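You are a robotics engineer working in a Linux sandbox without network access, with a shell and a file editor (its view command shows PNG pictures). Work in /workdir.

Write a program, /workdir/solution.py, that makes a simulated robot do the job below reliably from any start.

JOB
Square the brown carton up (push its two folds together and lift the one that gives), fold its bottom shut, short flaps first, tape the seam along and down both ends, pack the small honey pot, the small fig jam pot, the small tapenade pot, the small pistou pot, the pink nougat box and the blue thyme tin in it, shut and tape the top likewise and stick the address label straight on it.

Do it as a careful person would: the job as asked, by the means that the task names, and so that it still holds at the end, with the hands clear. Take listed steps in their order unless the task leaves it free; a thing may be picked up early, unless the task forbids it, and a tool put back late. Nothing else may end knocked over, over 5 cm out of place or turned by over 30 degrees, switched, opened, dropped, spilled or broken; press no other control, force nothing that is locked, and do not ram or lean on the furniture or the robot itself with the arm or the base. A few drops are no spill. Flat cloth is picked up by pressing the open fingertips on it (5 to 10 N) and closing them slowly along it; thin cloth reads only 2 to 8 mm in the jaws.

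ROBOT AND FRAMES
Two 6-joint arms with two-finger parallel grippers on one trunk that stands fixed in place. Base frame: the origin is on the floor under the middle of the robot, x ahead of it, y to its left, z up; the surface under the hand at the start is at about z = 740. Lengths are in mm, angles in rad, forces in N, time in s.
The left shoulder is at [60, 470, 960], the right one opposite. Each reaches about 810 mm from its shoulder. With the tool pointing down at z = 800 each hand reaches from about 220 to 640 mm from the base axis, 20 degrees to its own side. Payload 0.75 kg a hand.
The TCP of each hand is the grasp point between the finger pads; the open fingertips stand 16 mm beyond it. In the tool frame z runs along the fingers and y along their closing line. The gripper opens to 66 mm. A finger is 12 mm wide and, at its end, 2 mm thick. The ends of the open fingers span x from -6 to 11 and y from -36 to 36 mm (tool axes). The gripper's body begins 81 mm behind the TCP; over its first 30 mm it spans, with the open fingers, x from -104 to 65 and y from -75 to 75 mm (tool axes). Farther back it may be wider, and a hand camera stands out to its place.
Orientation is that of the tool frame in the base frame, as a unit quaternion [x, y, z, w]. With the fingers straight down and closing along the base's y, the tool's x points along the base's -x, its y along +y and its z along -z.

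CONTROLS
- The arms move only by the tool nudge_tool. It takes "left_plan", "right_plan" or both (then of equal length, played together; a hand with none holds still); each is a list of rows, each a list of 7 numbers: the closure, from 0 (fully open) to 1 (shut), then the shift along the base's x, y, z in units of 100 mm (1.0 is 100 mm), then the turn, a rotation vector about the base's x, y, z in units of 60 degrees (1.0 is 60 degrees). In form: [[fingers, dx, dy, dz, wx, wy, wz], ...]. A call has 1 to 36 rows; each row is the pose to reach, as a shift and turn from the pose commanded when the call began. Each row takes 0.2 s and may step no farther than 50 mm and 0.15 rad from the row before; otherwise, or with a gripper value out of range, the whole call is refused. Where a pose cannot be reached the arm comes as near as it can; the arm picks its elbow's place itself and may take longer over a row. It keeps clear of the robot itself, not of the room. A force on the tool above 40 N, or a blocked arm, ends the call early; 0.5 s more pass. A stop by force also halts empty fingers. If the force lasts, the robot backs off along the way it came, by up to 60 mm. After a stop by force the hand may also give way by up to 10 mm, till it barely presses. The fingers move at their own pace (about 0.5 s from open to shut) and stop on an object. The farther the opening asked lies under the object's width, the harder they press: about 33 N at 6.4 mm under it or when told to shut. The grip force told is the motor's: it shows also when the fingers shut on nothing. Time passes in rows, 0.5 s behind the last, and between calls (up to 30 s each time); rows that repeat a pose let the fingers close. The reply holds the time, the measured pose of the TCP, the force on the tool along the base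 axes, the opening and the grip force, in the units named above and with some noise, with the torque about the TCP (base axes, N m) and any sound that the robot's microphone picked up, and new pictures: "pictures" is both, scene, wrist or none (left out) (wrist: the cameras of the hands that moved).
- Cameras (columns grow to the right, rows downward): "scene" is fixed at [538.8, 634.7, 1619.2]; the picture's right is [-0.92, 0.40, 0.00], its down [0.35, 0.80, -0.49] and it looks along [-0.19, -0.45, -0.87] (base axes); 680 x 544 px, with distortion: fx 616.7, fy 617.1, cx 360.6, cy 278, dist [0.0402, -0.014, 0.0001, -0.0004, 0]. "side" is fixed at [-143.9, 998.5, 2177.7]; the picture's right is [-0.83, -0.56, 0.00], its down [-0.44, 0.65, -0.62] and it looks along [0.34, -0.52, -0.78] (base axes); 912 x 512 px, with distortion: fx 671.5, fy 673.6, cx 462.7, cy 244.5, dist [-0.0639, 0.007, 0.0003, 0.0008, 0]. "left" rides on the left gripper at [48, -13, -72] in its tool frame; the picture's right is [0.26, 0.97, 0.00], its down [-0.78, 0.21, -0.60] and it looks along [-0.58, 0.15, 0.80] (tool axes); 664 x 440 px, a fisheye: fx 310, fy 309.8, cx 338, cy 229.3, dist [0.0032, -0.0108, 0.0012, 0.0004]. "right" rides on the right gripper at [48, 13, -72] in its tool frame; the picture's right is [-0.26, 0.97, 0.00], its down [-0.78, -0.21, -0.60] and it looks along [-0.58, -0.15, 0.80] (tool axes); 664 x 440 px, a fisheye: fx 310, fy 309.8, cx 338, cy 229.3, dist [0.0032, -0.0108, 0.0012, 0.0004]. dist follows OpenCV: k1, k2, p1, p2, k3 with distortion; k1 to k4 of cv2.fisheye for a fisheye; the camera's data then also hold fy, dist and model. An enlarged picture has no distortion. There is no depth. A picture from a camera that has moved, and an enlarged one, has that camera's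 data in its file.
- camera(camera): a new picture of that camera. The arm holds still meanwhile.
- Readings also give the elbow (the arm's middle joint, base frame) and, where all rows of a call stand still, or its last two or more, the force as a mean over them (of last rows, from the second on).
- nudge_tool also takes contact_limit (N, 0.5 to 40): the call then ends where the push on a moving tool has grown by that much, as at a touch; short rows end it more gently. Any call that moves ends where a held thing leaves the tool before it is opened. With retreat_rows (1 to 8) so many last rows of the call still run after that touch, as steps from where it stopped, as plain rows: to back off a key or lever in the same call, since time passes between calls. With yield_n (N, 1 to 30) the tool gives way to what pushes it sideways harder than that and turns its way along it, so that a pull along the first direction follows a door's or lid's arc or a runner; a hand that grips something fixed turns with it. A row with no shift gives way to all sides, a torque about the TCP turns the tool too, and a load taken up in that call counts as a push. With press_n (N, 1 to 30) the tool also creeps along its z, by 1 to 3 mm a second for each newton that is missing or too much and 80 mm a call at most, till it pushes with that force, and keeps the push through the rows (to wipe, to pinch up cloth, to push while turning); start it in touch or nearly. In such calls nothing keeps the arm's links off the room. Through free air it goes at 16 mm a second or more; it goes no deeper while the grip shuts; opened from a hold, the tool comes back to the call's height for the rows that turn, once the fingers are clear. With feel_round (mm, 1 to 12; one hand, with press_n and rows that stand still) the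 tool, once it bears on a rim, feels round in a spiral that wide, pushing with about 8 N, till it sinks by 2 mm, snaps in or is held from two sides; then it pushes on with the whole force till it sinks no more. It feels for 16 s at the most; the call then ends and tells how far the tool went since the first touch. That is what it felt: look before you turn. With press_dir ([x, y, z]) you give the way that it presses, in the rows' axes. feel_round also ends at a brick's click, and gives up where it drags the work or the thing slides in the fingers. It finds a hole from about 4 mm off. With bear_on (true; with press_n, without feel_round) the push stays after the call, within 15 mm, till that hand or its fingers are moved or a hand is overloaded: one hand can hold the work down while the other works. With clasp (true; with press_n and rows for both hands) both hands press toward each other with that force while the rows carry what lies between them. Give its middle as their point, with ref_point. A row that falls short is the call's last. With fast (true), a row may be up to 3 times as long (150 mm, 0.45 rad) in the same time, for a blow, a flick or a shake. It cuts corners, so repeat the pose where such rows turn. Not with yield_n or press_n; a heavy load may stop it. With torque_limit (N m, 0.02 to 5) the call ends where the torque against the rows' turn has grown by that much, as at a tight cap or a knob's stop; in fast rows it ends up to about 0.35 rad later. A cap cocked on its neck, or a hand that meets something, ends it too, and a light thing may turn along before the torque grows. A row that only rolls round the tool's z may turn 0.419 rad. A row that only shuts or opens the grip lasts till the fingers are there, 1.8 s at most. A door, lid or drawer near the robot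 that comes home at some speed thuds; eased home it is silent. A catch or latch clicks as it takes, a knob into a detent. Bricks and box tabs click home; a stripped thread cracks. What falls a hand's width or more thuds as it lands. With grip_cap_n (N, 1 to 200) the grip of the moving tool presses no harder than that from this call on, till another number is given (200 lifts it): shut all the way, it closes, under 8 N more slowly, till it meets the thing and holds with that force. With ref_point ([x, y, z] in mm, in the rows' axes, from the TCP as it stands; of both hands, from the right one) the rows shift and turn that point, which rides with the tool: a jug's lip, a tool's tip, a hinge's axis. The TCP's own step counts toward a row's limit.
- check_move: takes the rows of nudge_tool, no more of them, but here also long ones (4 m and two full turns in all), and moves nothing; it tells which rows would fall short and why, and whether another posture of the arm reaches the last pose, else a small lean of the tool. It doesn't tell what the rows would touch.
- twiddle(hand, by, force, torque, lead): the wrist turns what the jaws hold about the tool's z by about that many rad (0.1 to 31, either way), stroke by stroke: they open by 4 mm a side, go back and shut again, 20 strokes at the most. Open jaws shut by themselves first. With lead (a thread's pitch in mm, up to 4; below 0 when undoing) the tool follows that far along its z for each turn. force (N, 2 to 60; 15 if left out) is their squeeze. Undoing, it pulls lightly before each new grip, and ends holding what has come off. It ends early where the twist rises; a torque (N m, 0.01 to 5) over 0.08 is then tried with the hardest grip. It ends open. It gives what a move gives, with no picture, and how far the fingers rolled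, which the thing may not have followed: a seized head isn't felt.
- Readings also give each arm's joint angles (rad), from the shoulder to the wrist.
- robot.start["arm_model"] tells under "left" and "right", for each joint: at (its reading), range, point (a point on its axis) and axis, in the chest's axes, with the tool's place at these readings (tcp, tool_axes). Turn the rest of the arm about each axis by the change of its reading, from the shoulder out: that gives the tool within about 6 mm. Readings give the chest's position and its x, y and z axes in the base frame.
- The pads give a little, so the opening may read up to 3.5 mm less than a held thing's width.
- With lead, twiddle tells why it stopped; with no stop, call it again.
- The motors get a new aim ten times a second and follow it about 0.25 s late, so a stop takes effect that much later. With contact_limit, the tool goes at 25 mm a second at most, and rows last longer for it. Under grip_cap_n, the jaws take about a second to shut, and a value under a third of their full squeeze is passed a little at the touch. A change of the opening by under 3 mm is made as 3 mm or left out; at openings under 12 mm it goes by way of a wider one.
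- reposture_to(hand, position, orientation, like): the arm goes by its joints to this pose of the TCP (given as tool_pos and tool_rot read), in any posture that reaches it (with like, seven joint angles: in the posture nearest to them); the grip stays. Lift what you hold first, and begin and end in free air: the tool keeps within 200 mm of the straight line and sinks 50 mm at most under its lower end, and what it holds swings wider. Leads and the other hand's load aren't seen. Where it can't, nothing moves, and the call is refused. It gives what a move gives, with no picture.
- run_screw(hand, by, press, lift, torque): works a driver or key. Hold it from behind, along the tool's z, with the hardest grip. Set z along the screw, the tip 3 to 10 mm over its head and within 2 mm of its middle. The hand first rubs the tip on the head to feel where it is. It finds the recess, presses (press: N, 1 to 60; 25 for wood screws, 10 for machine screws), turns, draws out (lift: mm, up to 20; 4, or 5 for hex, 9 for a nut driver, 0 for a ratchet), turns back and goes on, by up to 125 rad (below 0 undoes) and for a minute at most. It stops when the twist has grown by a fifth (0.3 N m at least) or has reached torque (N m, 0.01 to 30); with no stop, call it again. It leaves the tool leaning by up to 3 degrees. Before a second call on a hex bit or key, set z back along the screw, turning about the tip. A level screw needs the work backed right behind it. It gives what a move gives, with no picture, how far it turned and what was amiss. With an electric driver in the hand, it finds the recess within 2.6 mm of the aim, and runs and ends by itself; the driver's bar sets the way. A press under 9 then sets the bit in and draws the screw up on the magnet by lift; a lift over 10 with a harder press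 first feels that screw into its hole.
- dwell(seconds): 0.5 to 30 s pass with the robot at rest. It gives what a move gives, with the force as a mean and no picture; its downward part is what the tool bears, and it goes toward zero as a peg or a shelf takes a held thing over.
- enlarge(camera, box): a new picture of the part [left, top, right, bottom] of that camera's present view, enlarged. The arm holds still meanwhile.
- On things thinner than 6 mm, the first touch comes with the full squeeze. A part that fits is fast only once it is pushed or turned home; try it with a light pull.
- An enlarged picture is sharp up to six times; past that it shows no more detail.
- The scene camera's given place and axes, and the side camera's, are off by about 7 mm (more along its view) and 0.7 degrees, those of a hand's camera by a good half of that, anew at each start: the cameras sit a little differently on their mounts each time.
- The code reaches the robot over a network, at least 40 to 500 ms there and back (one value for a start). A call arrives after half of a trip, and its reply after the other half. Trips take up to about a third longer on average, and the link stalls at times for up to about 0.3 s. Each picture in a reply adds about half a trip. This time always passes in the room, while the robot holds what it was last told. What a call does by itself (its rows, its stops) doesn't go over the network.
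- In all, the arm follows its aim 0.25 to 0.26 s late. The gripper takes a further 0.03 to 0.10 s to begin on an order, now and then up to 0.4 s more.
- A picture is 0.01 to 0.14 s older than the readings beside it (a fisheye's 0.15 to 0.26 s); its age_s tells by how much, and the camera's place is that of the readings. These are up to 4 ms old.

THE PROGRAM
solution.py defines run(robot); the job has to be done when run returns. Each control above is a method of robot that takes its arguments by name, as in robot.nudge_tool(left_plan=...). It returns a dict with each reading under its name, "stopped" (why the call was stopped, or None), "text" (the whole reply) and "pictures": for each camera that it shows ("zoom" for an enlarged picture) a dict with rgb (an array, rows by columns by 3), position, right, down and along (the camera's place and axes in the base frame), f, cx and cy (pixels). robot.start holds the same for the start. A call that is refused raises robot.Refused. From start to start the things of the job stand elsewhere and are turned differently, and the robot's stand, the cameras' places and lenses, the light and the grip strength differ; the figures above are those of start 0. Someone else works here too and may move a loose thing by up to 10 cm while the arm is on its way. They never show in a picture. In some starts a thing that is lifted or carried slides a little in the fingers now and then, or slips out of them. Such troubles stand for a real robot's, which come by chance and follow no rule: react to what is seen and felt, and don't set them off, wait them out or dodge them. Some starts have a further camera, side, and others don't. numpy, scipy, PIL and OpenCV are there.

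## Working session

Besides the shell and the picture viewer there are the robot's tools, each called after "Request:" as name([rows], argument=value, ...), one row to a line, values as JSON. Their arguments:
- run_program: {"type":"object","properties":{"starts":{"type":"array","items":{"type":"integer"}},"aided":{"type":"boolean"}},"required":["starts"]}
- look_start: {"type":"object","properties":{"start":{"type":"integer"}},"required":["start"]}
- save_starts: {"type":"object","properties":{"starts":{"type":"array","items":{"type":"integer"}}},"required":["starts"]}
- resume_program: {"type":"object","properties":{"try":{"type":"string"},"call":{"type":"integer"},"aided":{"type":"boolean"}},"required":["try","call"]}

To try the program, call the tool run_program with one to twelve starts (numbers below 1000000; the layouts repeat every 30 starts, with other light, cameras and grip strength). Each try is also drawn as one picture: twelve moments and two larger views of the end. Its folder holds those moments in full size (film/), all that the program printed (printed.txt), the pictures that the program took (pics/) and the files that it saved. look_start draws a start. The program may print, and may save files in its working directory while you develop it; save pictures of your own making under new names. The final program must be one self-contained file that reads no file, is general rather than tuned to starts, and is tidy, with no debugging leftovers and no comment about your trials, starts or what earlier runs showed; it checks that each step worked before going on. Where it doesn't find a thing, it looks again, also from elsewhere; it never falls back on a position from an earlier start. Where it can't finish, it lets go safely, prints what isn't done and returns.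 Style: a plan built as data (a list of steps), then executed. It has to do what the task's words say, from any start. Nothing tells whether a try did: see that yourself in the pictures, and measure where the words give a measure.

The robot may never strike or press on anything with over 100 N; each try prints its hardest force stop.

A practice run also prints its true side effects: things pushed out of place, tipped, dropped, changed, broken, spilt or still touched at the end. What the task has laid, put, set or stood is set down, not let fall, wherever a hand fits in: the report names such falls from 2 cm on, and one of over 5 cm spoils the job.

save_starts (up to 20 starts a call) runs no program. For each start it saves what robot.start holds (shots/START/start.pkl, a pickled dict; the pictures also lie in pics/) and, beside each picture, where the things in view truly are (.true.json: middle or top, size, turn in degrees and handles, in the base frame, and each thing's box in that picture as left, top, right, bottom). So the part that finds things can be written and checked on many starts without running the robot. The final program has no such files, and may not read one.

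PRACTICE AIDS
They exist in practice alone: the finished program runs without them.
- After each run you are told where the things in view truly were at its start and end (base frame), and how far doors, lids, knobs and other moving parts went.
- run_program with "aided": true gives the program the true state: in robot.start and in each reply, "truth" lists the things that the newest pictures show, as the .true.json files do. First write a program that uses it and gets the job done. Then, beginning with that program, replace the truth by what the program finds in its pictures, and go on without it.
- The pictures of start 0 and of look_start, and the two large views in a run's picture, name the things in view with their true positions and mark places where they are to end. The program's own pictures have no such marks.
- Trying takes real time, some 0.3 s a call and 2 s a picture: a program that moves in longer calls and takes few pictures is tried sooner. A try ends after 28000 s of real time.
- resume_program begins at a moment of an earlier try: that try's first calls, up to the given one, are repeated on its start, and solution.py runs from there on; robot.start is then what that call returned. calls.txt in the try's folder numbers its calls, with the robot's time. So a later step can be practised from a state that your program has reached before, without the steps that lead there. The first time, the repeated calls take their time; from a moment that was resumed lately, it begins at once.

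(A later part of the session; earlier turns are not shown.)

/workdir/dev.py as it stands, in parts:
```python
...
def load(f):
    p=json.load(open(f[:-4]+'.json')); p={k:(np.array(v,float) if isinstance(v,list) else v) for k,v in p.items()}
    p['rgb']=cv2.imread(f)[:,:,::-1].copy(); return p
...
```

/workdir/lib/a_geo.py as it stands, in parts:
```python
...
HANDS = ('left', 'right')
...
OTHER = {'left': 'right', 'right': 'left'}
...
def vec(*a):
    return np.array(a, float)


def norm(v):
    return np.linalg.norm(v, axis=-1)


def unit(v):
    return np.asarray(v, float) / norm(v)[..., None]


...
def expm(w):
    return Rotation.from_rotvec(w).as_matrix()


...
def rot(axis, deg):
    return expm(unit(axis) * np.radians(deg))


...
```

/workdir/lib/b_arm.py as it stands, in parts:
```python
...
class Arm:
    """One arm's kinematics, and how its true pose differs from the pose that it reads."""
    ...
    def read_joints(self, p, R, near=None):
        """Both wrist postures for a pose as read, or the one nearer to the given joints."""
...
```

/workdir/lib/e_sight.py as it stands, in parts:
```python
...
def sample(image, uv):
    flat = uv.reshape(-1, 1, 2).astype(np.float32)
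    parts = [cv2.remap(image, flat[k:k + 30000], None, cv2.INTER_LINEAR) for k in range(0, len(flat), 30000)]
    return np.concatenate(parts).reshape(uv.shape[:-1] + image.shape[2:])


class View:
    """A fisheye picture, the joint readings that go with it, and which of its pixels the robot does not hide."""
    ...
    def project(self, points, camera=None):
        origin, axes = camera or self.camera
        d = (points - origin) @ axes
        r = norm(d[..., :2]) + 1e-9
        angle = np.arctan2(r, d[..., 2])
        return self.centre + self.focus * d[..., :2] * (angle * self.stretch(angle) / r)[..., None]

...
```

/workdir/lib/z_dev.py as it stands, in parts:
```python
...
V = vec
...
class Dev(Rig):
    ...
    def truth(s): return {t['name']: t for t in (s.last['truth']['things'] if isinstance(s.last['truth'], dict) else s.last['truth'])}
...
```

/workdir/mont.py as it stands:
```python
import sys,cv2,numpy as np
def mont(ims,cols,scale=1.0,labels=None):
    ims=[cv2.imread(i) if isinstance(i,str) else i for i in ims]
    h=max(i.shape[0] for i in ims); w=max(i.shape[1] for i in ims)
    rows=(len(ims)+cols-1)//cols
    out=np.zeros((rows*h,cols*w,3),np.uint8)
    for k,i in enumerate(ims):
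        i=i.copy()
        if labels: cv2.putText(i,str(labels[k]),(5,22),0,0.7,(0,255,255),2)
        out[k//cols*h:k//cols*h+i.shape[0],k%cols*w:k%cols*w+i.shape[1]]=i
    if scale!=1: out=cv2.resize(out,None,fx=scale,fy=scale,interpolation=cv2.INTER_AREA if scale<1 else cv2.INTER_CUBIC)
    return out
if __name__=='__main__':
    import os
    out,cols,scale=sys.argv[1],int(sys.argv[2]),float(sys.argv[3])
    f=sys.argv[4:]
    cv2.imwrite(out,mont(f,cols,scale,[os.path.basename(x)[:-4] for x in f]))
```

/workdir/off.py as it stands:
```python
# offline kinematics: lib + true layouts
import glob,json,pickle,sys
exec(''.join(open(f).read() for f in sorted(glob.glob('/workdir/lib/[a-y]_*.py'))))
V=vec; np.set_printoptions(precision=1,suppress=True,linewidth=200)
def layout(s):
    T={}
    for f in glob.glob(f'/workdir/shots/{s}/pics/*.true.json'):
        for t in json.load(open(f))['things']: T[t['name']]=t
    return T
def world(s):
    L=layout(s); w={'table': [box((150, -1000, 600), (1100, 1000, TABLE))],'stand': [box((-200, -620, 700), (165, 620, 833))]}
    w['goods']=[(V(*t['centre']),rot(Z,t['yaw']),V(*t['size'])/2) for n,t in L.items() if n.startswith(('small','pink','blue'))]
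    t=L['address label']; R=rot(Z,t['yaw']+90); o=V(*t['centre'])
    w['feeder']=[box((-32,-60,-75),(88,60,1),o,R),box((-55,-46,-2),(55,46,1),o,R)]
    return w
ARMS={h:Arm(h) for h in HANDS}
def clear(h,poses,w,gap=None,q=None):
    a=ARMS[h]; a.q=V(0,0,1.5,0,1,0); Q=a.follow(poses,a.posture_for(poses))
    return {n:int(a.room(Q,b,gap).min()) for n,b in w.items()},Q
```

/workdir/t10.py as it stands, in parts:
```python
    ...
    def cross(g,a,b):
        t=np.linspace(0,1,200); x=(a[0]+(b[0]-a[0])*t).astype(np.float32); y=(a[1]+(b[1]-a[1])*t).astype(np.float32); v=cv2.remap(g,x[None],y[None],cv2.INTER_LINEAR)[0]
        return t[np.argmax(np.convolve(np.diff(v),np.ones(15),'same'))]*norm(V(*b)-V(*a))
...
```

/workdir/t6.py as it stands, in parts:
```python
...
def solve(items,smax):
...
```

Request:
run_program(starts=[3,6,9,15,18,28], aided=true)

```text
start 3: the program ran to its end; ended at 141 s after 87 calls; force stops 0; side effects: none; picture: runs/062_start3/film.png
truly, at the start (base frame, mm): brown carton middle [440.0, 125.0, 742.0], turned -90.0 degrees; small honey pot middle [395.0, 328.0, 769.0], turned -179.0 degrees; brown carton inside top [400.0, 125.0, 838.0], turned -90.0 degrees; small fig jam pot middle [307.0, 326.0, 769.0], turned -179.0 degrees; small tapenade pot middle [393.0, 410.0, 769.0], turned -179.0 degrees; small pistou pot middle [305.0, 408.0, 769.0], turned -179.0 degrees; pink nougat box middle [392.0, 492.0, 762.0], turned -179.0 degrees; blue thyme tin middle [304.0, 490.0, 765.0], turned -179.0 degrees; address label middle [492.0, -265.0, 815.0], turned -90.0 degrees; brown carton back bottom flap middle [346.0, -65.0, 752.0], turned to 0.0 degrees (shut 90.0, open 0.0); brown carton back wall middle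 [440.0, -65.0, 752.0], turned to 178.0 degrees (shut 90.0, open 0.0); brown carton left bottom flap middle [350.0, 135.0, 749.0], turned to 0.0 degrees (shut 90.0, open 0.0); brown carton front bottom flap middle [346.0, 125.0, 742.0], turned to 0.0 degrees (shut 90.0, open 0.0); brown carton left wall middle [440.0, 135.0, 749.0], turned to 2.0 degrees (shut 90.0, open 0.0); preserves board middle [349.0, 409.0, 744.0], turned -179.0 degrees; brown carton back top flap middle [534.0, -65.0, 752.0], turned to 0.0 degrees (shut 90.0, open 0.0)
truly, at the end (base frame, mm): brown carton middle [440.0, 125.0, 742.0], turned -90.0 degrees; small honey pot middle [395.0, 328.0, 769.0], turned -179.0 degrees; brown carton inside top [400.0, 125.0, 838.0], turned -90.0 degrees; small fig jam pot middle [307.0, 326.0, 769.0], turned -179.0 degrees; small tapenade pot middle [393.0, 410.0, 769.0], turned -179.0 degrees; small pistou pot middle [305.0, 408.0, 769.0], turned -179.0 degrees; pink nougat box middle [392.0, 492.0, 762.0], turned -179.0 degrees; blue thyme tin middle [304.0, 490.0, 765.0], turned -179.0 degrees; address label middle [492.0, -265.0, 815.0], turned -90.0 degrees; red tape gun middle [440.0, -400.0, 769.0], turned 0.0 degrees; preserves board middle [349.0, 409.0, 744.0], turned -179.0 degrees; label feeder middle [520.0, -265.0, 777.0], turned -90.0 degrees; brown carton left bottom flap middle [350.0, 135.0, 749.0], turned to 0.0 degrees (shut 90.0, open 0.0); brown carton left wall middle [440.0, 135.0, 749.0], turned to 2.0 degrees (shut 90.0, open 0.0); brown carton front bottom flap middle [346.0, 125.0, 742.0], turned to 0.0 degrees (shut 90.0, open 0.0); brown carton right wall middle [440.0, -75.0, 745.0], turned to 2.0 degrees (shut 90.0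, open 0.0)
truly, parts that move: brown carton back bottom flap turns from 90 (shut) to 0 (open) degrees: 0 at the start, 0 to 0 on the way, 0 at the end; brown carton back wall turns from 90 (shut) to 0 (open) degrees: 178 at the start, 178 to 178 on the way, 178 at the end; brown carton left bottom flap turns from 90 (shut) to 0 (open) degrees: 0 at the start, 0 to 0 on the way, 0 at the end; brown carton front bottom flap turns from 90 (shut) to 0 (open) degrees: 0 at the start, 0 to 0 on the way, 0 at the end; brown carton left wall turns from 90 (shut) to 0 (open) degrees: 2 at the start, 2 to 2 on the way, 2 at the end; brown carton back top flap turns from 90 (shut) to 0 (open) degrees: 0 at the start, 0 to 0 on the way, 0 at the end; brown carton front top flap turns from 90 (shut) to 0 (open) degrees: 0 at the start, 0 to 0 on the way, 0 at the end; brown carton left top flap turns from 90 (shut) to 0 (open) degrees: 0 at the start, 0 to 0 on the way, 0 at the end

start 6: the program ran to its end; ended at 126 s after 88 calls; force stops 0; side effects: none; picture: runs/062_start6/film.png
truly, at the start (base frame, mm): brown carton middle [490.0, 125.0, 742.0], turned -90.0 degrees; small honey pot middle [494.0, 508.0, 769.0], turned -55.0 degrees; brown carton inside top [450.0, 125.0, 838.0], turned -90.0 degrees; small fig jam pot middle [545.0, 436.0, 769.0], turned -55.0 degrees; small tapenade pot middle [427.0, 461.0, 769.0], turned -55.0 degrees; small pistou pot middle [478.0, 389.0, 769.0], turned -55.0 degrees; pink nougat box middle [360.0, 413.0, 762.0], turned -55.0 degrees; blue thyme tin middle [411.0, 342.0, 765.0], turned -55.0 degrees; address label middle [542.0, -265.0, 815.0], turned -90.0 degrees; brown carton back bottom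 flap middle [396.0, -65.0, 752.0], turned to 0.0 degrees (shut 90.0, open 0.0); brown carton left bottom flap middle [400.0, 135.0, 749.0], turned to 0.0 degrees (shut 90.0, open 0.0); brown carton front bottom flap middle [396.0, 125.0, 742.0], turned to 0.0 degrees (shut 90.0, open 0.0); brown carton right bottom flap middle [400.0, -75.0, 745.0], turned to -0.0 degrees (shut 90.0, open 0.0); brown carton back wall middle [490.0, -65.0, 752.0], turned to 178.0 degrees (shut 90.0, open 0.0); brown carton left wall middle [490.0, 135.0, 749.0], turned to 2.0 degrees (shut 90.0, open 0.0); brown carton right wall middle [490.0, -75.0, 745.0], turned to 2.0 degrees (shut 90.0, open 0.0)
truly, at the end (base frame, mm): brown carton middle [490.0, 125.0, 742.0], turned -90.0 degrees; small honey pot middle [494.0, 508.0, 769.0], turned -55.0 degrees; brown carton inside top [450.0, 125.0, 838.0], turned -90.0 degrees; small fig jam pot middle [545.0, 436.0, 769.0], turned -55.0 degrees; small tapenade pot middle [427.0, 461.0, 769.0], turned -55.0 degrees; small pistou pot middle [478.0, 389.0, 769.0], turned -55.0 degrees; pink nougat box middle [360.0, 413.0, 762.0], turned -55.0 degrees; blue thyme tin middle [411.0, 342.0, 765.0], turned -55.0 degrees; address label middle [542.0, -265.0, 815.0], turned -90.0 degrees; red tape gun middle [490.0, -400.0, 769.0], turned 0.0 degrees; preserves board middle [452.0, 425.0, 744.0], turned -55.0 degrees; label feeder middle [570.0, -265.0, 777.0], turned -90.0 degrees; brown carton left bottom flap middle [400.0, 135.0, 749.0], turned to 0.0 degrees (shut 90.0, open 0.0); brown carton front bottom flap middle [396.0, 125.0, 742.0], turned to 0.0 degrees (shut 90.0, open 0.0); brown carton left wall middle [490.0, 135.0, 749.0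], turned to 2.0 degrees (shut 90.0, open 0.0); brown carton right wall middle [490.0, -75.0, 745.0], turned to 2.0 degrees (shut 90.0, open 0.0)
truly, parts that move: brown carton back bottom flap turns from 90 (shut) to 0 (open) degrees: 0 at the start, 0 to 0 on the way, 0 at the end; brown carton left bottom flap turns from 90 (shut) to 0 (open) degrees: 0 at the start, 0 to 0 on the way, 0 at the end; brown carton front bottom flap turns from 90 (shut) to 0 (open) degrees: 0 at the start, 0 to 0 on the way, 0 at the end; brown carton right bottom flap turns from 90 (shut) to 0 (open) degrees: -0 at the start, -0 to -0 on the way, -0 at the end; brown carton back wall turns from 90 (shut) to 0 (open) degrees: 178 at the start, 178 to 178 on the way, 178 at the end; brown carton left wall turns from 90 (shut) to 0 (open) degrees: 2 at the start, 2 to 2 on the way, 2 at the end; brown carton right wall turns from 90 (shut) to 0 (open) degrees: 2 at the start, 2 to 2 on the way, 2 at the end; brown carton back top flap turns from 90 (shut) to 0 (open) degrees: 0 at the start, 0 to 0 on the way, 0 at the end

start 9: the program ran to its end; ended at 106 s after 86 calls; force stops 0; side effects: none; picture: runs/062_start9/film.png
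truly, at the start (base frame, mm): brown carton middle [367.0, 104.0, 742.0], turned -80.0 degrees; small honey pot middle [414.0, 413.0, 769.0], turned -78.0 degrees; brown carton inside top [328.0, 97.0, 838.0], turned -80.0 degrees; small fig jam pot middle [431.0, 326.0, 769.0], turned -78.0 degrees; small tapenade pot middle [333.0, 396.0, 769.0], turned -78.0 degrees; small pistou pot middle [351.0, 310.0, 769.0], turned -78.0 degrees; pink nougat box middle [253.0, 379.0, 762.0], turned -78.0 degrees; blue thyme tin middle [271.0, 293.0, 765.0], turned -78.0 degrees; address label middle [470.0, -263.0, 815.0], turned -91.0 degrees; brown carton back wall middle [400.0, -83.0, 752.0], turned to 178.0 degrees (shut 90.0, open 0.0); brown carton back bottom flap middle [308.0, -99.0, 752.0], turned to 0.0 degrees (shut 90.0, open 0.0); brown carton left wall middle [365.0, 114.0, 749.0], turned to 2.0 degrees (shut 90.0, open 0.0); brown carton right bottom flap middle [313.0, -109.0, 745.0], turned to -0.0 degrees (shut 90.0, open 0.0); brown carton left bottom flap middle [277.0, 98.0, 749.0], turned to 0.0 degrees (shut 90.0, open 0.0); brown carton front bottom flap middle [275.0, 88.0, 742.0], turned to 0.0 degrees (shut 90.0, open 0.0); brown carton back top flap middle [493.0, -67.0, 752.0], turned to 0.0 degrees (shut 90.0, open 0.0)
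truly, at the end (base frame, mm): brown carton middle [367.0, 104.0, 742.0], turned -80.0 degrees; small honey pot middle [414.0, 413.0, 769.0], turned -78.0 degrees; brown carton inside top [328.0, 97.0, 838.0], turned -80.0 degrees; small fig jam pot middle [431.0, 326.0, 769.0], turned -78.0 degrees; small tapenade pot middle [333.0, 396.0, 769.0], turned -78.0 degrees; small pistou pot middle [351.0, 310.0, 769.0], turned -78.0 degrees; pink nougat box middle [253.0, 379.0, 762.0], turned -78.0 degrees; blue thyme tin middle [271.0, 293.0, 765.0], turned -78.0 degrees; address label middle [470.0, -263.0, 815.0], turned -91.0 degrees; red tape gun middle [387.0, -407.0, 769.0], turned -3.0 degrees; preserves board middle [342.0, 353.0, 744.0], turned -78.0 degrees; label feeder middle [498.0, -264.0, 777.0], turned -91.0 degrees; brown carton left top flap middle [454.0, 130.0, 749.0], turned to 0.0 degrees (shut 90.0, open 0.0); brown carton right wall middle [402.0, -93.0, 745.0], turned to 2.0 degrees (shut 90.0, open 0.0); brown carton left wall middle [365.0, 114.0, 749.0], turned to 2.0 degrees (shut 90.0, open 0.0); brown carton back wall middle [400.0, -83.0, 752.0], turned to 178.0 degrees (shut 90.0, open 0.0)
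truly, parts that move: brown carton back wall turns from 90 (shut) to 0 (open) degrees: 178 at the start, 178 to 178 on the way, 178 at the end; brown carton back bottom flap turns from 90 (shut) to 0 (open) degrees: 0 at the start, 0 to 0 on the way, 0 at the end; brown carton left wall turns from 90 (shut) to 0 (open) degrees: 2 at the start, 2 to 2 on the way, 2 at the end; brown carton right bottom flap turns from 90 (shut) to 0 (open) degrees: -0 at the start, -0 to -0 on the way, -0 at the end; brown carton left bottom flap turns from 90 (shut) to 0 (open) degrees: 0 at the start, 0 to 0 on the way, 0 at the end; brown carton front bottom flap turns from 90 (shut) to 0 (open) degrees: 0 at the start, 0 to 0 on the way, 0 at the end; brown carton back top flap turns from 90 (shut) to 0 (open) degrees: 0 at the start, 0 to 0 on the way, 0 at the end; brown carton left top flap turns from 90 (shut) to 0 (open) degrees: 0 at the start, 0 to 0 on the way, 0 at the end

start 15: the program ran to its end; ended at 121 s after 86 calls; force stops 0; side effects: none; picture: runs/062_start15/film.png
truly, at the start (base frame, mm): brown carton middle [433.0, 112.0, 742.0], turned -98.0 degrees; small honey pot middle [389.0, 350.0, 769.0], turned 100.0 degrees; brown carton inside top [394.0, 118.0, 838.0], turned -98.0 degrees; small fig jam pot middle [373.0, 436.0, 769.0], turned 100.0 degrees; small tapenade pot middle [469.0, 365.0, 769.0], turned 100.0 degrees; small pistou pot middle [453.0, 451.0, 769.0], turned 100.0 degrees; pink nougat box middle [550.0, 379.0, 762.0], turned 100.0 degrees; blue thyme tin middle [534.0, 466.0, 765.0], turned 100.0 degrees; address label middle [492.0, -265.0, 815.0], turned -90.0 degrees; brown carton left bottom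 flap middle [346.0, 135.0, 749.0], turned to 0.0 degrees (shut 90.0, open 0.0); brown carton front bottom flap middle [340.0, 125.0, 742.0], turned to 0.0 degrees (shut 90.0, open 0.0); brown carton back bottom flap middle [313.0, -63.0, 752.0], turned to 0.0 degrees (shut 90.0, open 0.0); brown carton right bottom flap middle [316.0, -73.0, 745.0], turned to -0.0 degrees (shut 90.0, open 0.0); preserves board middle [461.0, 408.0, 744.0], turned 100.0 degrees; brown carton left wall middle [435.0, 122.0, 749.0], turned to 2.0 degrees (shut 90.0, open 0.0); brown carton back wall middle [406.0, -76.0, 752.0], turned to 178.0 degrees (shut 90.0, open 0.0)
truly, at the end (base frame, mm): brown carton middle [433.0, 112.0, 742.0], turned -98.0 degrees; small honey pot middle [389.0, 350.0, 769.0], turned 100.0 degrees; brown carton inside top [394.0, 118.0, 838.0], turned -98.0 degrees; small fig jam pot middle [373.0, 436.0, 769.0], turned 100.0 degrees; small tapenade pot middle [469.0, 365.0, 769.0], turned 100.0 degrees; small pistou pot middle [453.0, 451.0, 769.0], turned 100.0 degrees; pink nougat box middle [550.0, 379.0, 762.0], turned 100.0 degrees; blue thyme tin middle [534.0, 466.0, 765.0], turned 100.0 degrees; address label middle [492.0, -265.0, 815.0], turned -90.0 degrees; red tape gun middle [467.0, -403.0, 769.0], turned 1.0 degrees; preserves board middle [461.0, 408.0, 744.0], turned 100.0 degrees; label feeder middle [520.0, -265.0, 777.0], turned -90.0 degrees; brown carton left bottom flap middle [346.0, 135.0, 749.0], turned to 0.0 degrees (shut 90.0, open 0.0); brown carton back top flap middle [499.0, -89.0, 752.0], turned to 0.0 degrees (shut 90.0, open 0.0); brown carton left wall middle [435.0, 122.0, 749.0], turned to 2.0 degrees (shut 90.0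, open 0.0); brown carton front bottom flap middle [340.0, 125.0, 742.0], turned to 0.0 degrees (shut 90.0, open 0.0)
truly, parts that move: brown carton left bottom flap turns from 90 (shut) to 0 (open) degrees: 0 at the start, 0 to 0 on the way, 0 at the end; brown carton front bottom flap turns from 90 (shut) to 0 (open) degrees: 0 at the start, 0 to 0 on the way, 0 at the end; brown carton back bottom flap turns from 90 (shut) to 0 (open) degrees: 0 at the start, 0 to 0 on the way, 0 at the end; brown carton right bottom flap turns from 90 (shut) to 0 (open) degrees: -0 at the start, -0 to -0 on the way, -0 at the end; brown carton left wall turns from 90 (shut) to 0 (open) degrees: 2 at the start, 2 to 2 on the way, 2 at the end; brown carton back wall turns from 90 (shut) to 0 (open) degrees: 178 at the start, 178 to 178 on the way, 178 at the end; brown carton right wall turns from 90 (shut) to 0 (open) degrees: 2 at the start, 2 to 2 on the way, 2 at the end; brown carton back top flap turns from 90 (shut) to 0 (open) degrees: 0 at the start, 0 to 0 on the way, 0 at the end

start 18: the program ran to its end; ended at 120 s after 87 calls; force stops 0; side effects: none; picture: runs/062_start18/film.png
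truly, at the start (base frame, mm): brown carton middle [434.0, 68.0, 742.0], turned -80.0 degrees; small honey pot middle [392.0, 293.0, 769.0], turned 122.0 degrees; brown carton inside top [396.0, 61.0, 838.0], turned -80.0 degrees; small fig jam pot middle [346.0, 368.0, 769.0], turned 122.0 degrees; small tapenade pot middle [462.0, 336.0, 769.0], turned 122.0 degrees; small pistou pot middle [415.0, 411.0, 769.0], turned 122.0 degrees; pink nougat box middle [531.0, 379.0, 762.0], turned 122.0 degrees; blue thyme tin middle [485.0, 454.0, 765.0], turned 122.0 degrees; address label middle [457.0, -307.0, 815.0], turned -86.0 degrees; brown carton left bottom flap middle [344.0, 62.0, 749.0], turned to 0.0 degrees (shut 90.0, open 0.0); brown carton front bottom flap middle [342.0, 52.0, 742.0], turned to 0.0 degrees (shut 90.0, open 0.0); brown carton left wall middle [433.0, 78.0, 749.0], turned to 2.0 degrees (shut 90.0, open 0.0); brown carton back bottom flap middle [375.0, -135.0, 752.0], turned to 0.0 degrees (shut 90.0, open 0.0); brown carton right bottom flap middle [381.0, -145.0, 745.0], turned to -0.0 degrees (shut 90.0, open 0.0); brown carton back wall middle [468.0, -119.0, 752.0], turned to 178.0 degrees (shut 90.0, open 0.0); brown carton left top flap middle [521.0, 94.0, 749.0], turned to 0.0 degrees (shut 90.0, open 0.0)
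truly, at the end (base frame, mm): brown carton middle [434.0, 68.0, 742.0], turned -80.0 degrees; small honey pot middle [392.0, 293.0, 769.0], turned 122.0 degrees; brown carton inside top [396.0, 61.0, 838.0], turned -80.0 degrees; small fig jam pot middle [346.0, 368.0, 769.0], turned 122.0 degrees; small tapenade pot middle [462.0, 336.0, 769.0], turned 122.0 degrees; small pistou pot middle [415.0, 411.0, 769.0], turned 122.0 degrees; pink nougat box middle [531.0, 379.0, 762.0], turned 122.0 degrees; blue thyme tin middle [485.0, 454.0, 765.0], turned 122.0 degrees; address label middle [457.0, -307.0, 815.0], turned -86.0 degrees; red tape gun middle [413.0, -459.0, 769.0], turned 4.0 degrees; label feeder middle [485.0, -305.0, 777.0], turned -86.0 degrees; preserves board middle [438.0, 373.0, 744.0], turned 122.0 degrees; brown carton right bottom flap middle [381.0, -145.0, 745.0], turned to -0.0 degrees (shut 90.0, open 0.0); brown carton back bottom flap middle [375.0, -135.0, 752.0], turned to 0.0 degrees (shut 90.0, open 0.0); brown carton back wall middle [468.0, -119.0, 752.0], turned to 178.0 degrees (shut 90.0, open 0.0); brown carton right top flap middle [558.0, -113.0, 745.0], turned to -0.0 degrees (shut 90.0, open 0.0)
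truly, parts that move: brown carton left bottom flap turns from 90 (shut) to 0 (open) degrees: 0 at the start, 0 to 0 on the way, 0 at the end; brown carton front bottom flap turns from 90 (shut) to 0 (open) degrees: 0 at the start, 0 to 0 on the way, 0 at the end; brown carton left wall turns from 90 (shut) to 0 (open) degrees: 2 at the start, 2 to 2 on the way, 2 at the end; brown carton back bottom flap turns from 90 (shut) to 0 (open) degrees: 0 at the start, 0 to 0 on the way, 0 at the end; brown carton right bottom flap turns from 90 (shut) to 0 (open) degrees: -0 at the start, -0 to -0 on the way, -0 at the end; brown carton back wall turns from 90 (shut) to 0 (open) degrees: 178 at the start, 178 to 178 on the way, 178 at the end; brown carton left top flap turns from 90 (shut) to 0 (open) degrees: 0 at the start, 0 to 0 on the way, 0 at the end; brown carton back top flap turns from 90 (shut) to 0 (open) degrees: 0 at the start, 0 to 0 on the way, 0 at the end

start 28: the program ran to its end; ended at 117 s after 87 calls; force stops 0; side effects: none; picture: runs/062_start28/film.png
truly, at the start (base frame, mm): brown carton middle [350.0, 33.0, 742.0], turned -63.0 degrees; small honey pot middle [415.0, 289.0, 769.0], turned 150.0 degrees; brown carton inside top [314.0, 16.0, 838.0], turned -63.0 degrees; small fig jam pot middle [339.0, 333.0, 769.0], turned 150.0 degrees; small tapenade pot middle [456.0, 360.0, 769.0], turned 150.0 degrees; small pistou pot middle [380.0, 404.0, 769.0], turned 150.0 degrees; pink nougat box middle [497.0, 431.0, 762.0], turned 150.0 degrees; blue thyme tin middle [421.0, 475.0, 765.0], turned 150.0 degrees; address label middle [467.0, -308.0, 815.0], turned -83.0 degrees; brown carton left wall middle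 [345.0, 42.0, 749.0], turned to 2.0 degrees (shut 90.0, open 0.0); brown carton left bottom flap middle [265.0, 2.0, 749.0], turned to 0.0 degrees (shut 90.0, open 0.0); brown carton front bottom flap middle [266.0, -9.0, 742.0], turned to 0.0 degrees (shut 90.0, open 0.0); brown carton left top flap middle [426.0, 83.0, 749.0], turned to 0.0 degrees (shut 90.0, open 0.0); brown carton front top flap middle [434.0, 75.0, 742.0], turned to 0.0 degrees (shut 90.0, open 0.0); brown carton back wall middle [435.0, -137.0, 752.0], turned to 178.0 degrees (shut 90.0, open 0.0); brown carton back bottom flap middle [351.0, -179.0, 752.0], turned to 0.0 degrees (shut 90.0, open 0.0)
truly, at the end (base frame, mm): brown carton middle [350.0, 33.0, 742.0], turned -63.0 degrees; small honey pot middle [415.0, 289.0, 769.0], turned 150.0 degrees; brown carton inside top [314.0, 16.0, 838.0], turned -63.0 degrees; small fig jam pot middle [339.0, 333.0, 769.0], turned 150.0 degrees; small tapenade pot middle [456.0, 360.0, 769.0], turned 150.0 degrees; small pistou pot middle [380.0, 404.0, 769.0], turned 150.0 degrees; pink nougat box middle [497.0, 431.0, 762.0], turned 150.0 degrees; blue thyme tin middle [421.0, 475.0, 765.0], turned 150.0 degrees; address label middle [467.0, -308.0, 815.0], turned -83.0 degrees; red tape gun middle [369.0, -455.0, 769.0], turned -1.0 degrees; preserves board middle [418.0, 382.0, 744.0], turned 150.0 degrees; label feeder middle [495.0, -304.0, 777.0], turned -83.0 degrees; brown carton right bottom flap middle [359.0, -186.0, 745.0], turned to -0.0 degrees (shut 90.0, open 0.0); brown carton back bottom flap middle [351.0, -179.0, 752.0], turned to 0.0 degrees (shut 90.0, open 0.0); brown carton back wall middle [435.0, -137.0, 752.0], turned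 to 178.0 degrees (shut 90.0, open 0.0); brown carton right top flap middle [520.0, -105.0, 745.0], turned to -0.0 degrees (shut 90.0, open 0.0)
truly, parts that move: brown carton left wall turns from 90 (shut) to 0 (open) degrees: 2 at the start, 2 to 2 on the way, 2 at the end; brown carton left bottom flap turns from 90 (shut) to 0 (open) degrees: 0 at the start, 0 to 0 on the way, 0 at the end; brown carton front bottom flap turns from 90 (shut) to 0 (open) degrees: 0 at the start, 0 to 0 on the way, 0 at the end; brown carton left top flap turns from 90 (shut) to 0 (open) degrees: 0 at the start, 0 to 0 on the way, 0 at the end; brown carton front top flap turns from 90 (shut) to 0 (open) degrees: 0 at the start, 0 to 0 on the way, 0 at the end; brown carton back wall turns from 90 (shut) to 0 (open) degrees: 178 at the start, 178 to 178 on the way, 178 at the end; brown carton back bottom flap turns from 90 (shut) to 0 (open) degrees: 0 at the start, 0 to 0 on the way, 0 at the end; brown carton right bottom flap turns from 90 (shut) to 0 (open) degrees: -0 at the start, -0 to -0 on the way, -0 at the end
```

```bash
cd /workdir
cat > vv.py <<'E'
from off import *
from mont import mont
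def load_views(run,s):
    L=pickle.load(open('runs/%03d_start%d/views.pkl'%(run,s),'rb')); A={h:Arm(h) for h in HANDS}; out=[]
    for d in L:
        for h in HANDS:
            A[h].q=d['q'][h]; A[h].gap=d['gap'][h]; A[h].grip=1-min(d['gap'][h],66)/66
            if 'errors' in d: A[h].errors=d['errors'][h].copy(); A[h].cargo=d['cargo'][h]
        pic={**d['pic'],'rgb':cv2.imdecode(d['pic']['rgb'],1)}; v=View(A[d['h']],A[OTHER[d['h']]],pic); v.raw=pic['rgb']; v.tag=d['tag']; v.truth=d['truth']; v.d=d; out.append(v)
    return out,A
def bgr(v,mask=True):
    im=v.raw[...,::-1].copy()
    if mask: im[cv2.morphologyEx(v.free,cv2.MORPH_GRADIENT,np.ones((2,2)))>0]=(255,0,255)
    return im
def dots(im,uv,col=(0,0,255),r=1):
    for p in uv:
        if np.isfinite(p).all() and abs(p).max()<5000: cv2.circle(im,tuple(np.round(p*16).astype(int)),int(16*r),col,-1,cv2.LINE_AA,4)
    return im
def show(ims,cols,scale=1,labels=None): cv2.imwrite('/workdir/v/a.png',mont(ims,cols,scale,labels))
if os.path.exists('/workdir/v/a.png'): os.remove('/workdir/v/a.png')
E
sed -i 's/^import glob,json,pickle,sys/import glob,json,pickle,sys,os,time/' off.py
python3 - <<'E'
from vv import *
Vs,A=load_views(62,18); Vs=Vs[2:]
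show([bgr(v) for v in Vs[:7]+Vs[10:20]+Vs[23:]],5,.55)
E
```

```text
(no output)
```

View /workdir/v/a.png

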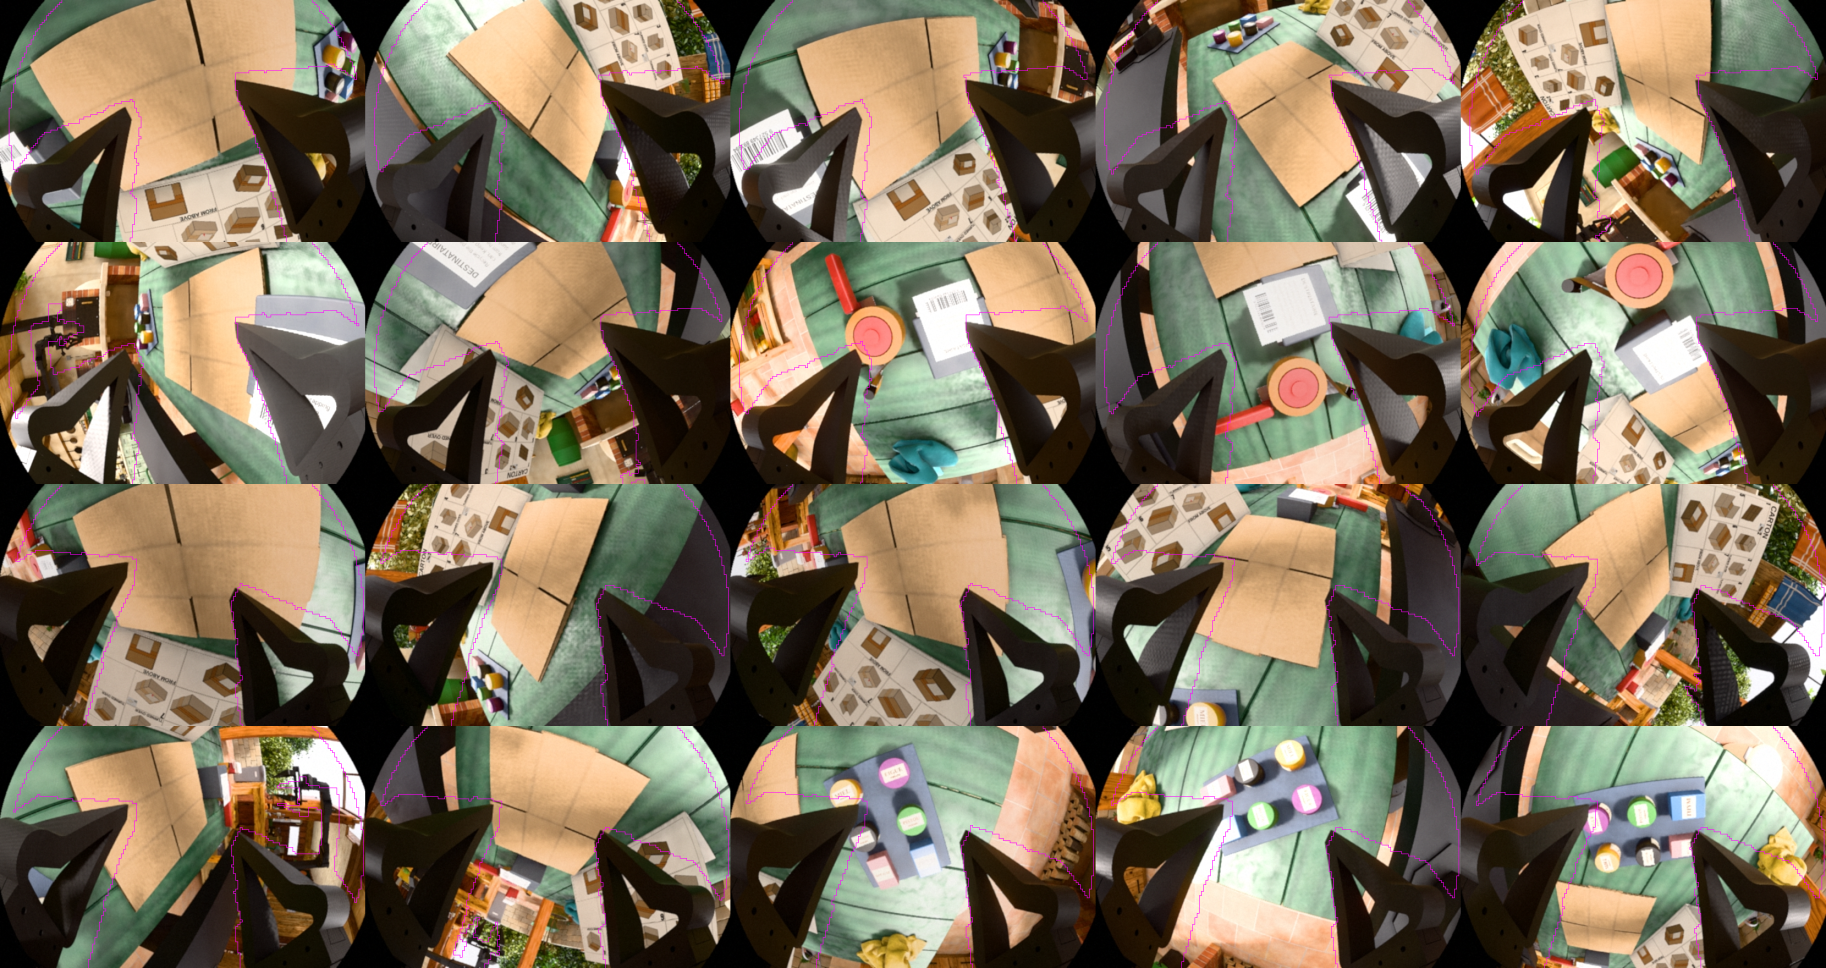

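```bash
cd /workdir && python3 - <<'E'
from vv import *
ims=[]
for s in (3,6,9,15):
    Vs,A=load_views(62,s); k=Vs[0].truth['brown carton']; Q=rot(Z,k['yaw']+90); o=V(*k['centre'][:2],740)
    for v,p in ((Vs[3],(-141,-60,8)),(Vs[18],(0,105,5)),(Vs[16],(-141,-200,8)),(Vs[4],(0,-295,8))):
        u=v.project(o+Q@V(*p)); ims.append(cv2.resize(cv2.getRectSubPix(v.raw[...,::-1].copy(),(130,80),tuple(np.clip(u,(65,40),(600,400)))),None,fx=3,fy=3,interpolation=cv2.INTER_CUBIC))
show(ims,4)
E
```

```text
(no output)
```

View /workdir/v/a.png

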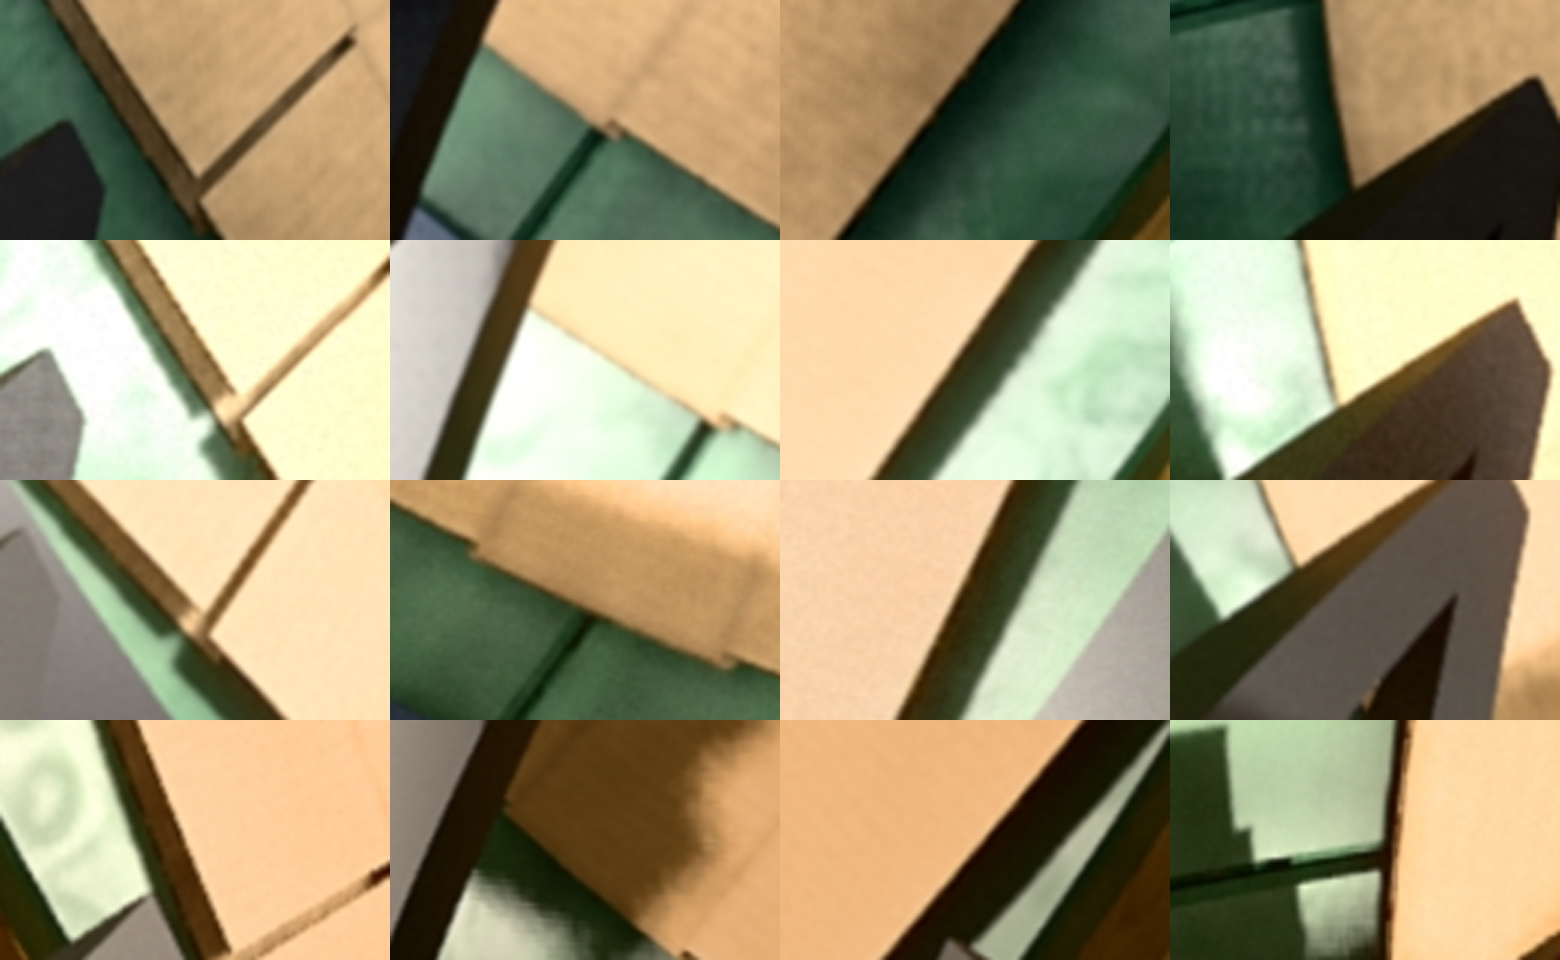

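```bash
cd /workdir && cat >> lib/e_sight.py <<'E'

    def across(self, points, along, out):
        """Where edge points lie in the picture, and the unit steps across their edges there, toward out."""
        uv = self.project(points)
        step = unit(self.project(points + along) - uv)[:, ::-1] * [1, -1]
        return uv, step * np.sign(((self.project(points + out) - uv) * step).sum(1))[:, None]

    def trace(self, uv, step, like, reach):
        """For each expected edge point: how far along its step a thing of this likeness ends, or nan."""
        s = np.arange(-reach - 4, reach + 5)
        line = uv[:, None] + step[:, None] * s[:, None]
        rgb, free = sample(self.rgb, line), sample(self.free, line) > .99
        alike = like(rgb)
        change = np.pad(norm(rgb[:, 2:] - rgb[:, :-2]), ((0, 0), (1, 1)))
        inside, outside = (alike[:, :-8] + alike[:, 1:-7]) / 2, (alike[:, 8:] + alike[:, 7:-1]) / 2
        strength = change[:, 4:-4] * inside * np.clip(1.05 + 2 / reach - outside, 0, 1) * free[:, :-8] * free[:, 8:]
        best, rows = (strength * (1 - .4 * (s[4:-4] / reach) ** 2)).argmax(1), np.arange(len(uv))
        near = best[:, None] + 4 + np.arange(-2, 3)
        weight = change[rows[:, None], near] ** 3 + 1e-6
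        return np.where(strength[rows, best] > 12, (weight * s[near]).sum(1) / weight.sum(1), np.nan)


def ramp(x, low, high):
    return np.clip((x - low) / (high - low), 0, 1)


def tints(rgb):
    """Red over green and green over blue as shares of the brightness, and the brightness."""
    r, g, b = np.moveaxis(rgb, -1, 0)
    return (r - g) / (r + g + b + 30), (g - b) / (r + g + b + 30), (r + g + b) / 3


def brown(rgb):
    warm, yellow, light = tints(rgb)
    return ramp(warm, -.02, 0) * ramp(warm + yellow, .04, .08) * ramp(light, 20, 35)


def dark(rgb):
    return ramp(rgb.max(-1), 150, 70)


def polygon(corners, step=10, closed=True):
    """Edge points of a level polygon that runs counterclockwise: places, directions along and outward."""
    corners, parts = np.array(corners, float), []
    for a, b in zip(corners, np.roll(corners, -1, 0)[:None if closed else -1]):
        if norm(b - a) > 12:
            t = np.linspace(4, norm(b - a) - 4, int(norm(b - a) / step) + 2)[:, None]
            parts.append(np.stack([a + t * unit(b - a), 0 * t + unit(b - a), 0 * t + np.cross(unit(b - a), Z)]))
    return np.concatenate(parts, 1)


def moved(edges, place):
    """Edges of a thing at a place (x, y, heading)."""
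    out = edges @ rot(Z, place[2]).T
    out[0, :, :2] += place[:2]
    return out


def refine(x, spread, measure, reaches, centre=None):
    """Robust Gauss-Newton. measure(x, reach) looks for edges and gives their misfit as a function of x."""
    x, centre = np.array(x, float), np.array(x if centre is None else centre, float)
    for reach in reaches:
        misfit = measure(x, reach)
        r = misfit(x)
        J = np.array([(misfit(x + d) - r) / .01 for d in np.diag(.01 * spread)]).T
        step = np.zeros(len(x))
        for scale in np.maximum(.7, reach / vec(2, 3, 4, 6, 6, 6)):
            W = J.T / (1 + ((r + J @ step) / scale) ** 2) / (4 + scale ** 2)
            step = -np.linalg.solve(W @ J + np.eye(len(x)), W @ r + (x - centre) / spread)
        x = x + step * spread
    return x


def search(views, edges, like, place, span, width):
    """The place (x, y, heading) within a span of the given one at which a thing's outline best parts its colour from the rest."""
    radius = norm(edges[0, :, :2]).max()
    edges, steps = edges[:, ::edges.shape[1] // 70 + 1], vec(1, 1, np.degrees(1 / radius)) * width * .7
    grid = [np.linspace(-s, s, 2 * int(np.ceil(s / d)) + 1) + p for p, s, d in zip(place, span, steps)]
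    shifts = np.stack(np.meshgrid(grid[0], grid[1], 0), -1).reshape(-1, 1, 3)
    scores = np.zeros((len(grid[2]), len(shifts)))
    for view in views:
        blur = width * view.focus[0] / norm(view.camera[0] - vec(*place[:2], edges[0, :, 2].mean())) / 2.5
        image = cv2.GaussianBlur((like(view.rgb) - .5) * view.free, (0, 0), blur)
        for k, turn in enumerate(grid[2]):
            points, _, out = edges @ rot(Z, turn).T
            for sign in (1, -1):
                scores[k] += sign * sample(image, view.project(points - sign * width * out + shifts)).mean(1) / len(views)
    k, n = np.unravel_index(scores.argmax(), scores.shape)
    return vec(*shifts[n, 0, :2], grid[2][k]), scores[k, n]
E
cat > t12.py <<'E'
# finger edge lines
from vv import *
np.set_printoptions(precision=2,suppress=True)
Vs=[]
for s in range(30):
    S=pickle.load(open(f'shots/{s}/start.pkl','rb')); A={h:Arm(h) for h in HANDS}
    for h,a in A.items(): a.q=a.read_joints(V(*S[h+'_tool_pos']),Rotation.from_quat(S[h+'_tool_rot']).as_matrix(),V(0,0,0,0,1,0)); a.gap=66
    for h in HANDS: v=View(A[h],A[OTHER[h]],S['pictures'][h]); v.free[:]=1; v.raw=S['pictures'][h]['rgb']; Vs.append(v)
def lines(g):
    out=[]
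    for s in(-1,1):
        for (a,b),o in (((V(g[0],g[1],12),V(g[2],g[3],-14)),V(-1,-1,0)),((V(g[4],g[5],12),V(g[6],g[7],-14)),V(1,1,0))):
            t=np.linspace(0,1,14)[:,None]; out.append(np.stack([a+(b-a)*t,unit(b-a)+0*t,o+0*t])*[1,s,1])
    return np.concatenate(out,1)
g=V(-3.5,33.3,-13,35.6,10,36.6,15,47); M=np.zeros((60,6))
def cam(v,m): return v.mount[0]+m[:3],expm(np.radians(m[3:]))@v.mount[1]
sp=V(2.3,2.3,2.3,.25,.25,.25)
for it in range(4):
    E=lines(g); H=np.eye(8)*.02; b=np.zeros(8); R=[]
    for i,v in enumerate(Vs):
        def measure(x,reach):
            v.camera=cam(v,x); uv,st=v.across(*E); d=v.trace(uv,st,dark,reach); ok=np.isfinite(d); tg=uv+st*d[:,None]
            return lambda x,E=E:((v.project(E[0],cam(v,x))-tg)*st).sum(1)[ok]
        M[i]=refine(M[i],sp,measure,(25,12,6,3) if it==0 else (6,3),np.zeros(6)); f=measure(M[i],3); r=f(M[i]); w=1/(1+(r/.7)**2); R.append(np.median(abs(r)))
        J=np.array([(f(M[i]+d)-r)/.01 for d in np.diag(.01*sp)]).T; K=np.array([(f(M[i],lines(g+d))-r)/.01 for d in np.eye(8)*.01]).T
        JK=np.c_[J,K]; W=JK.T*w/1; A_=W@JK+np.diag([1]*6+[0]*8); B=W@r+np.r_[M[i]/sp,np.zeros(8)]
        Ai=np.linalg.inv(A_[:6,:6]); H+=A_[6:,6:]-A_[6:,:6]@Ai@A_[:6,6:]; b+=B[6:]-A_[6:,:6]@Ai@B[:6]
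    print(g,np.median(R),np.max(R),M.mean(0),M.std(0)); g=g-np.linalg.solve(H,b)
print(M[6],M[7]); ims=[]
for i in (6,7,13,18,30,37): v=Vs[i]; ims.append(dots(bgr(v,0),v.project(lines(g)[0],cam(v,M[i])))[100:380,100:560])
show(ims,3)
E
python3 t12.py
```

```text
[ -3.5  33.3 -13.   35.6  10.   36.6  15.   47. ] 0.3852269913271238 2.1500432783259575 [-1.23 -0.16  2.55  0.01  0.05 -0.03] [2.78 2.37 2.52 0.06 0.05 0.1 ]
[ 1.98 31.36 -7.28 33.83 11.13 33.24 16.58 43.53] 0.19639682232934313 0.7247780245357683 [-0.13 -0.01  0.51  0.    0.01 -0.02] [2.88 2.35 2.69 0.06 0.05 0.12]
[ 4.38 30.24 -4.86 32.71 11.47 31.67 17.   41.98] 0.21484554740117534 0.7080235570209632 [-0.03  0.03  0.08 -0.    0.   -0.02] [2.83 2.45 2.67 0.05 0.04 0.12]
[ 4.96 29.98 -4.14 32.35 11.6  31.16 17.14 41.55] 0.22309474873200036 0.744266655661572 [-0.01  0.03  0.01 -0.    0.   -0.02] [2.81 2.48 2.65 0.05 0.04 0.12]
[ 5.15  2.89 -0.43 -0.02  0.08 -0.11] [ 1.83  1.04  1.99  0.    0.04 -0.08]
```

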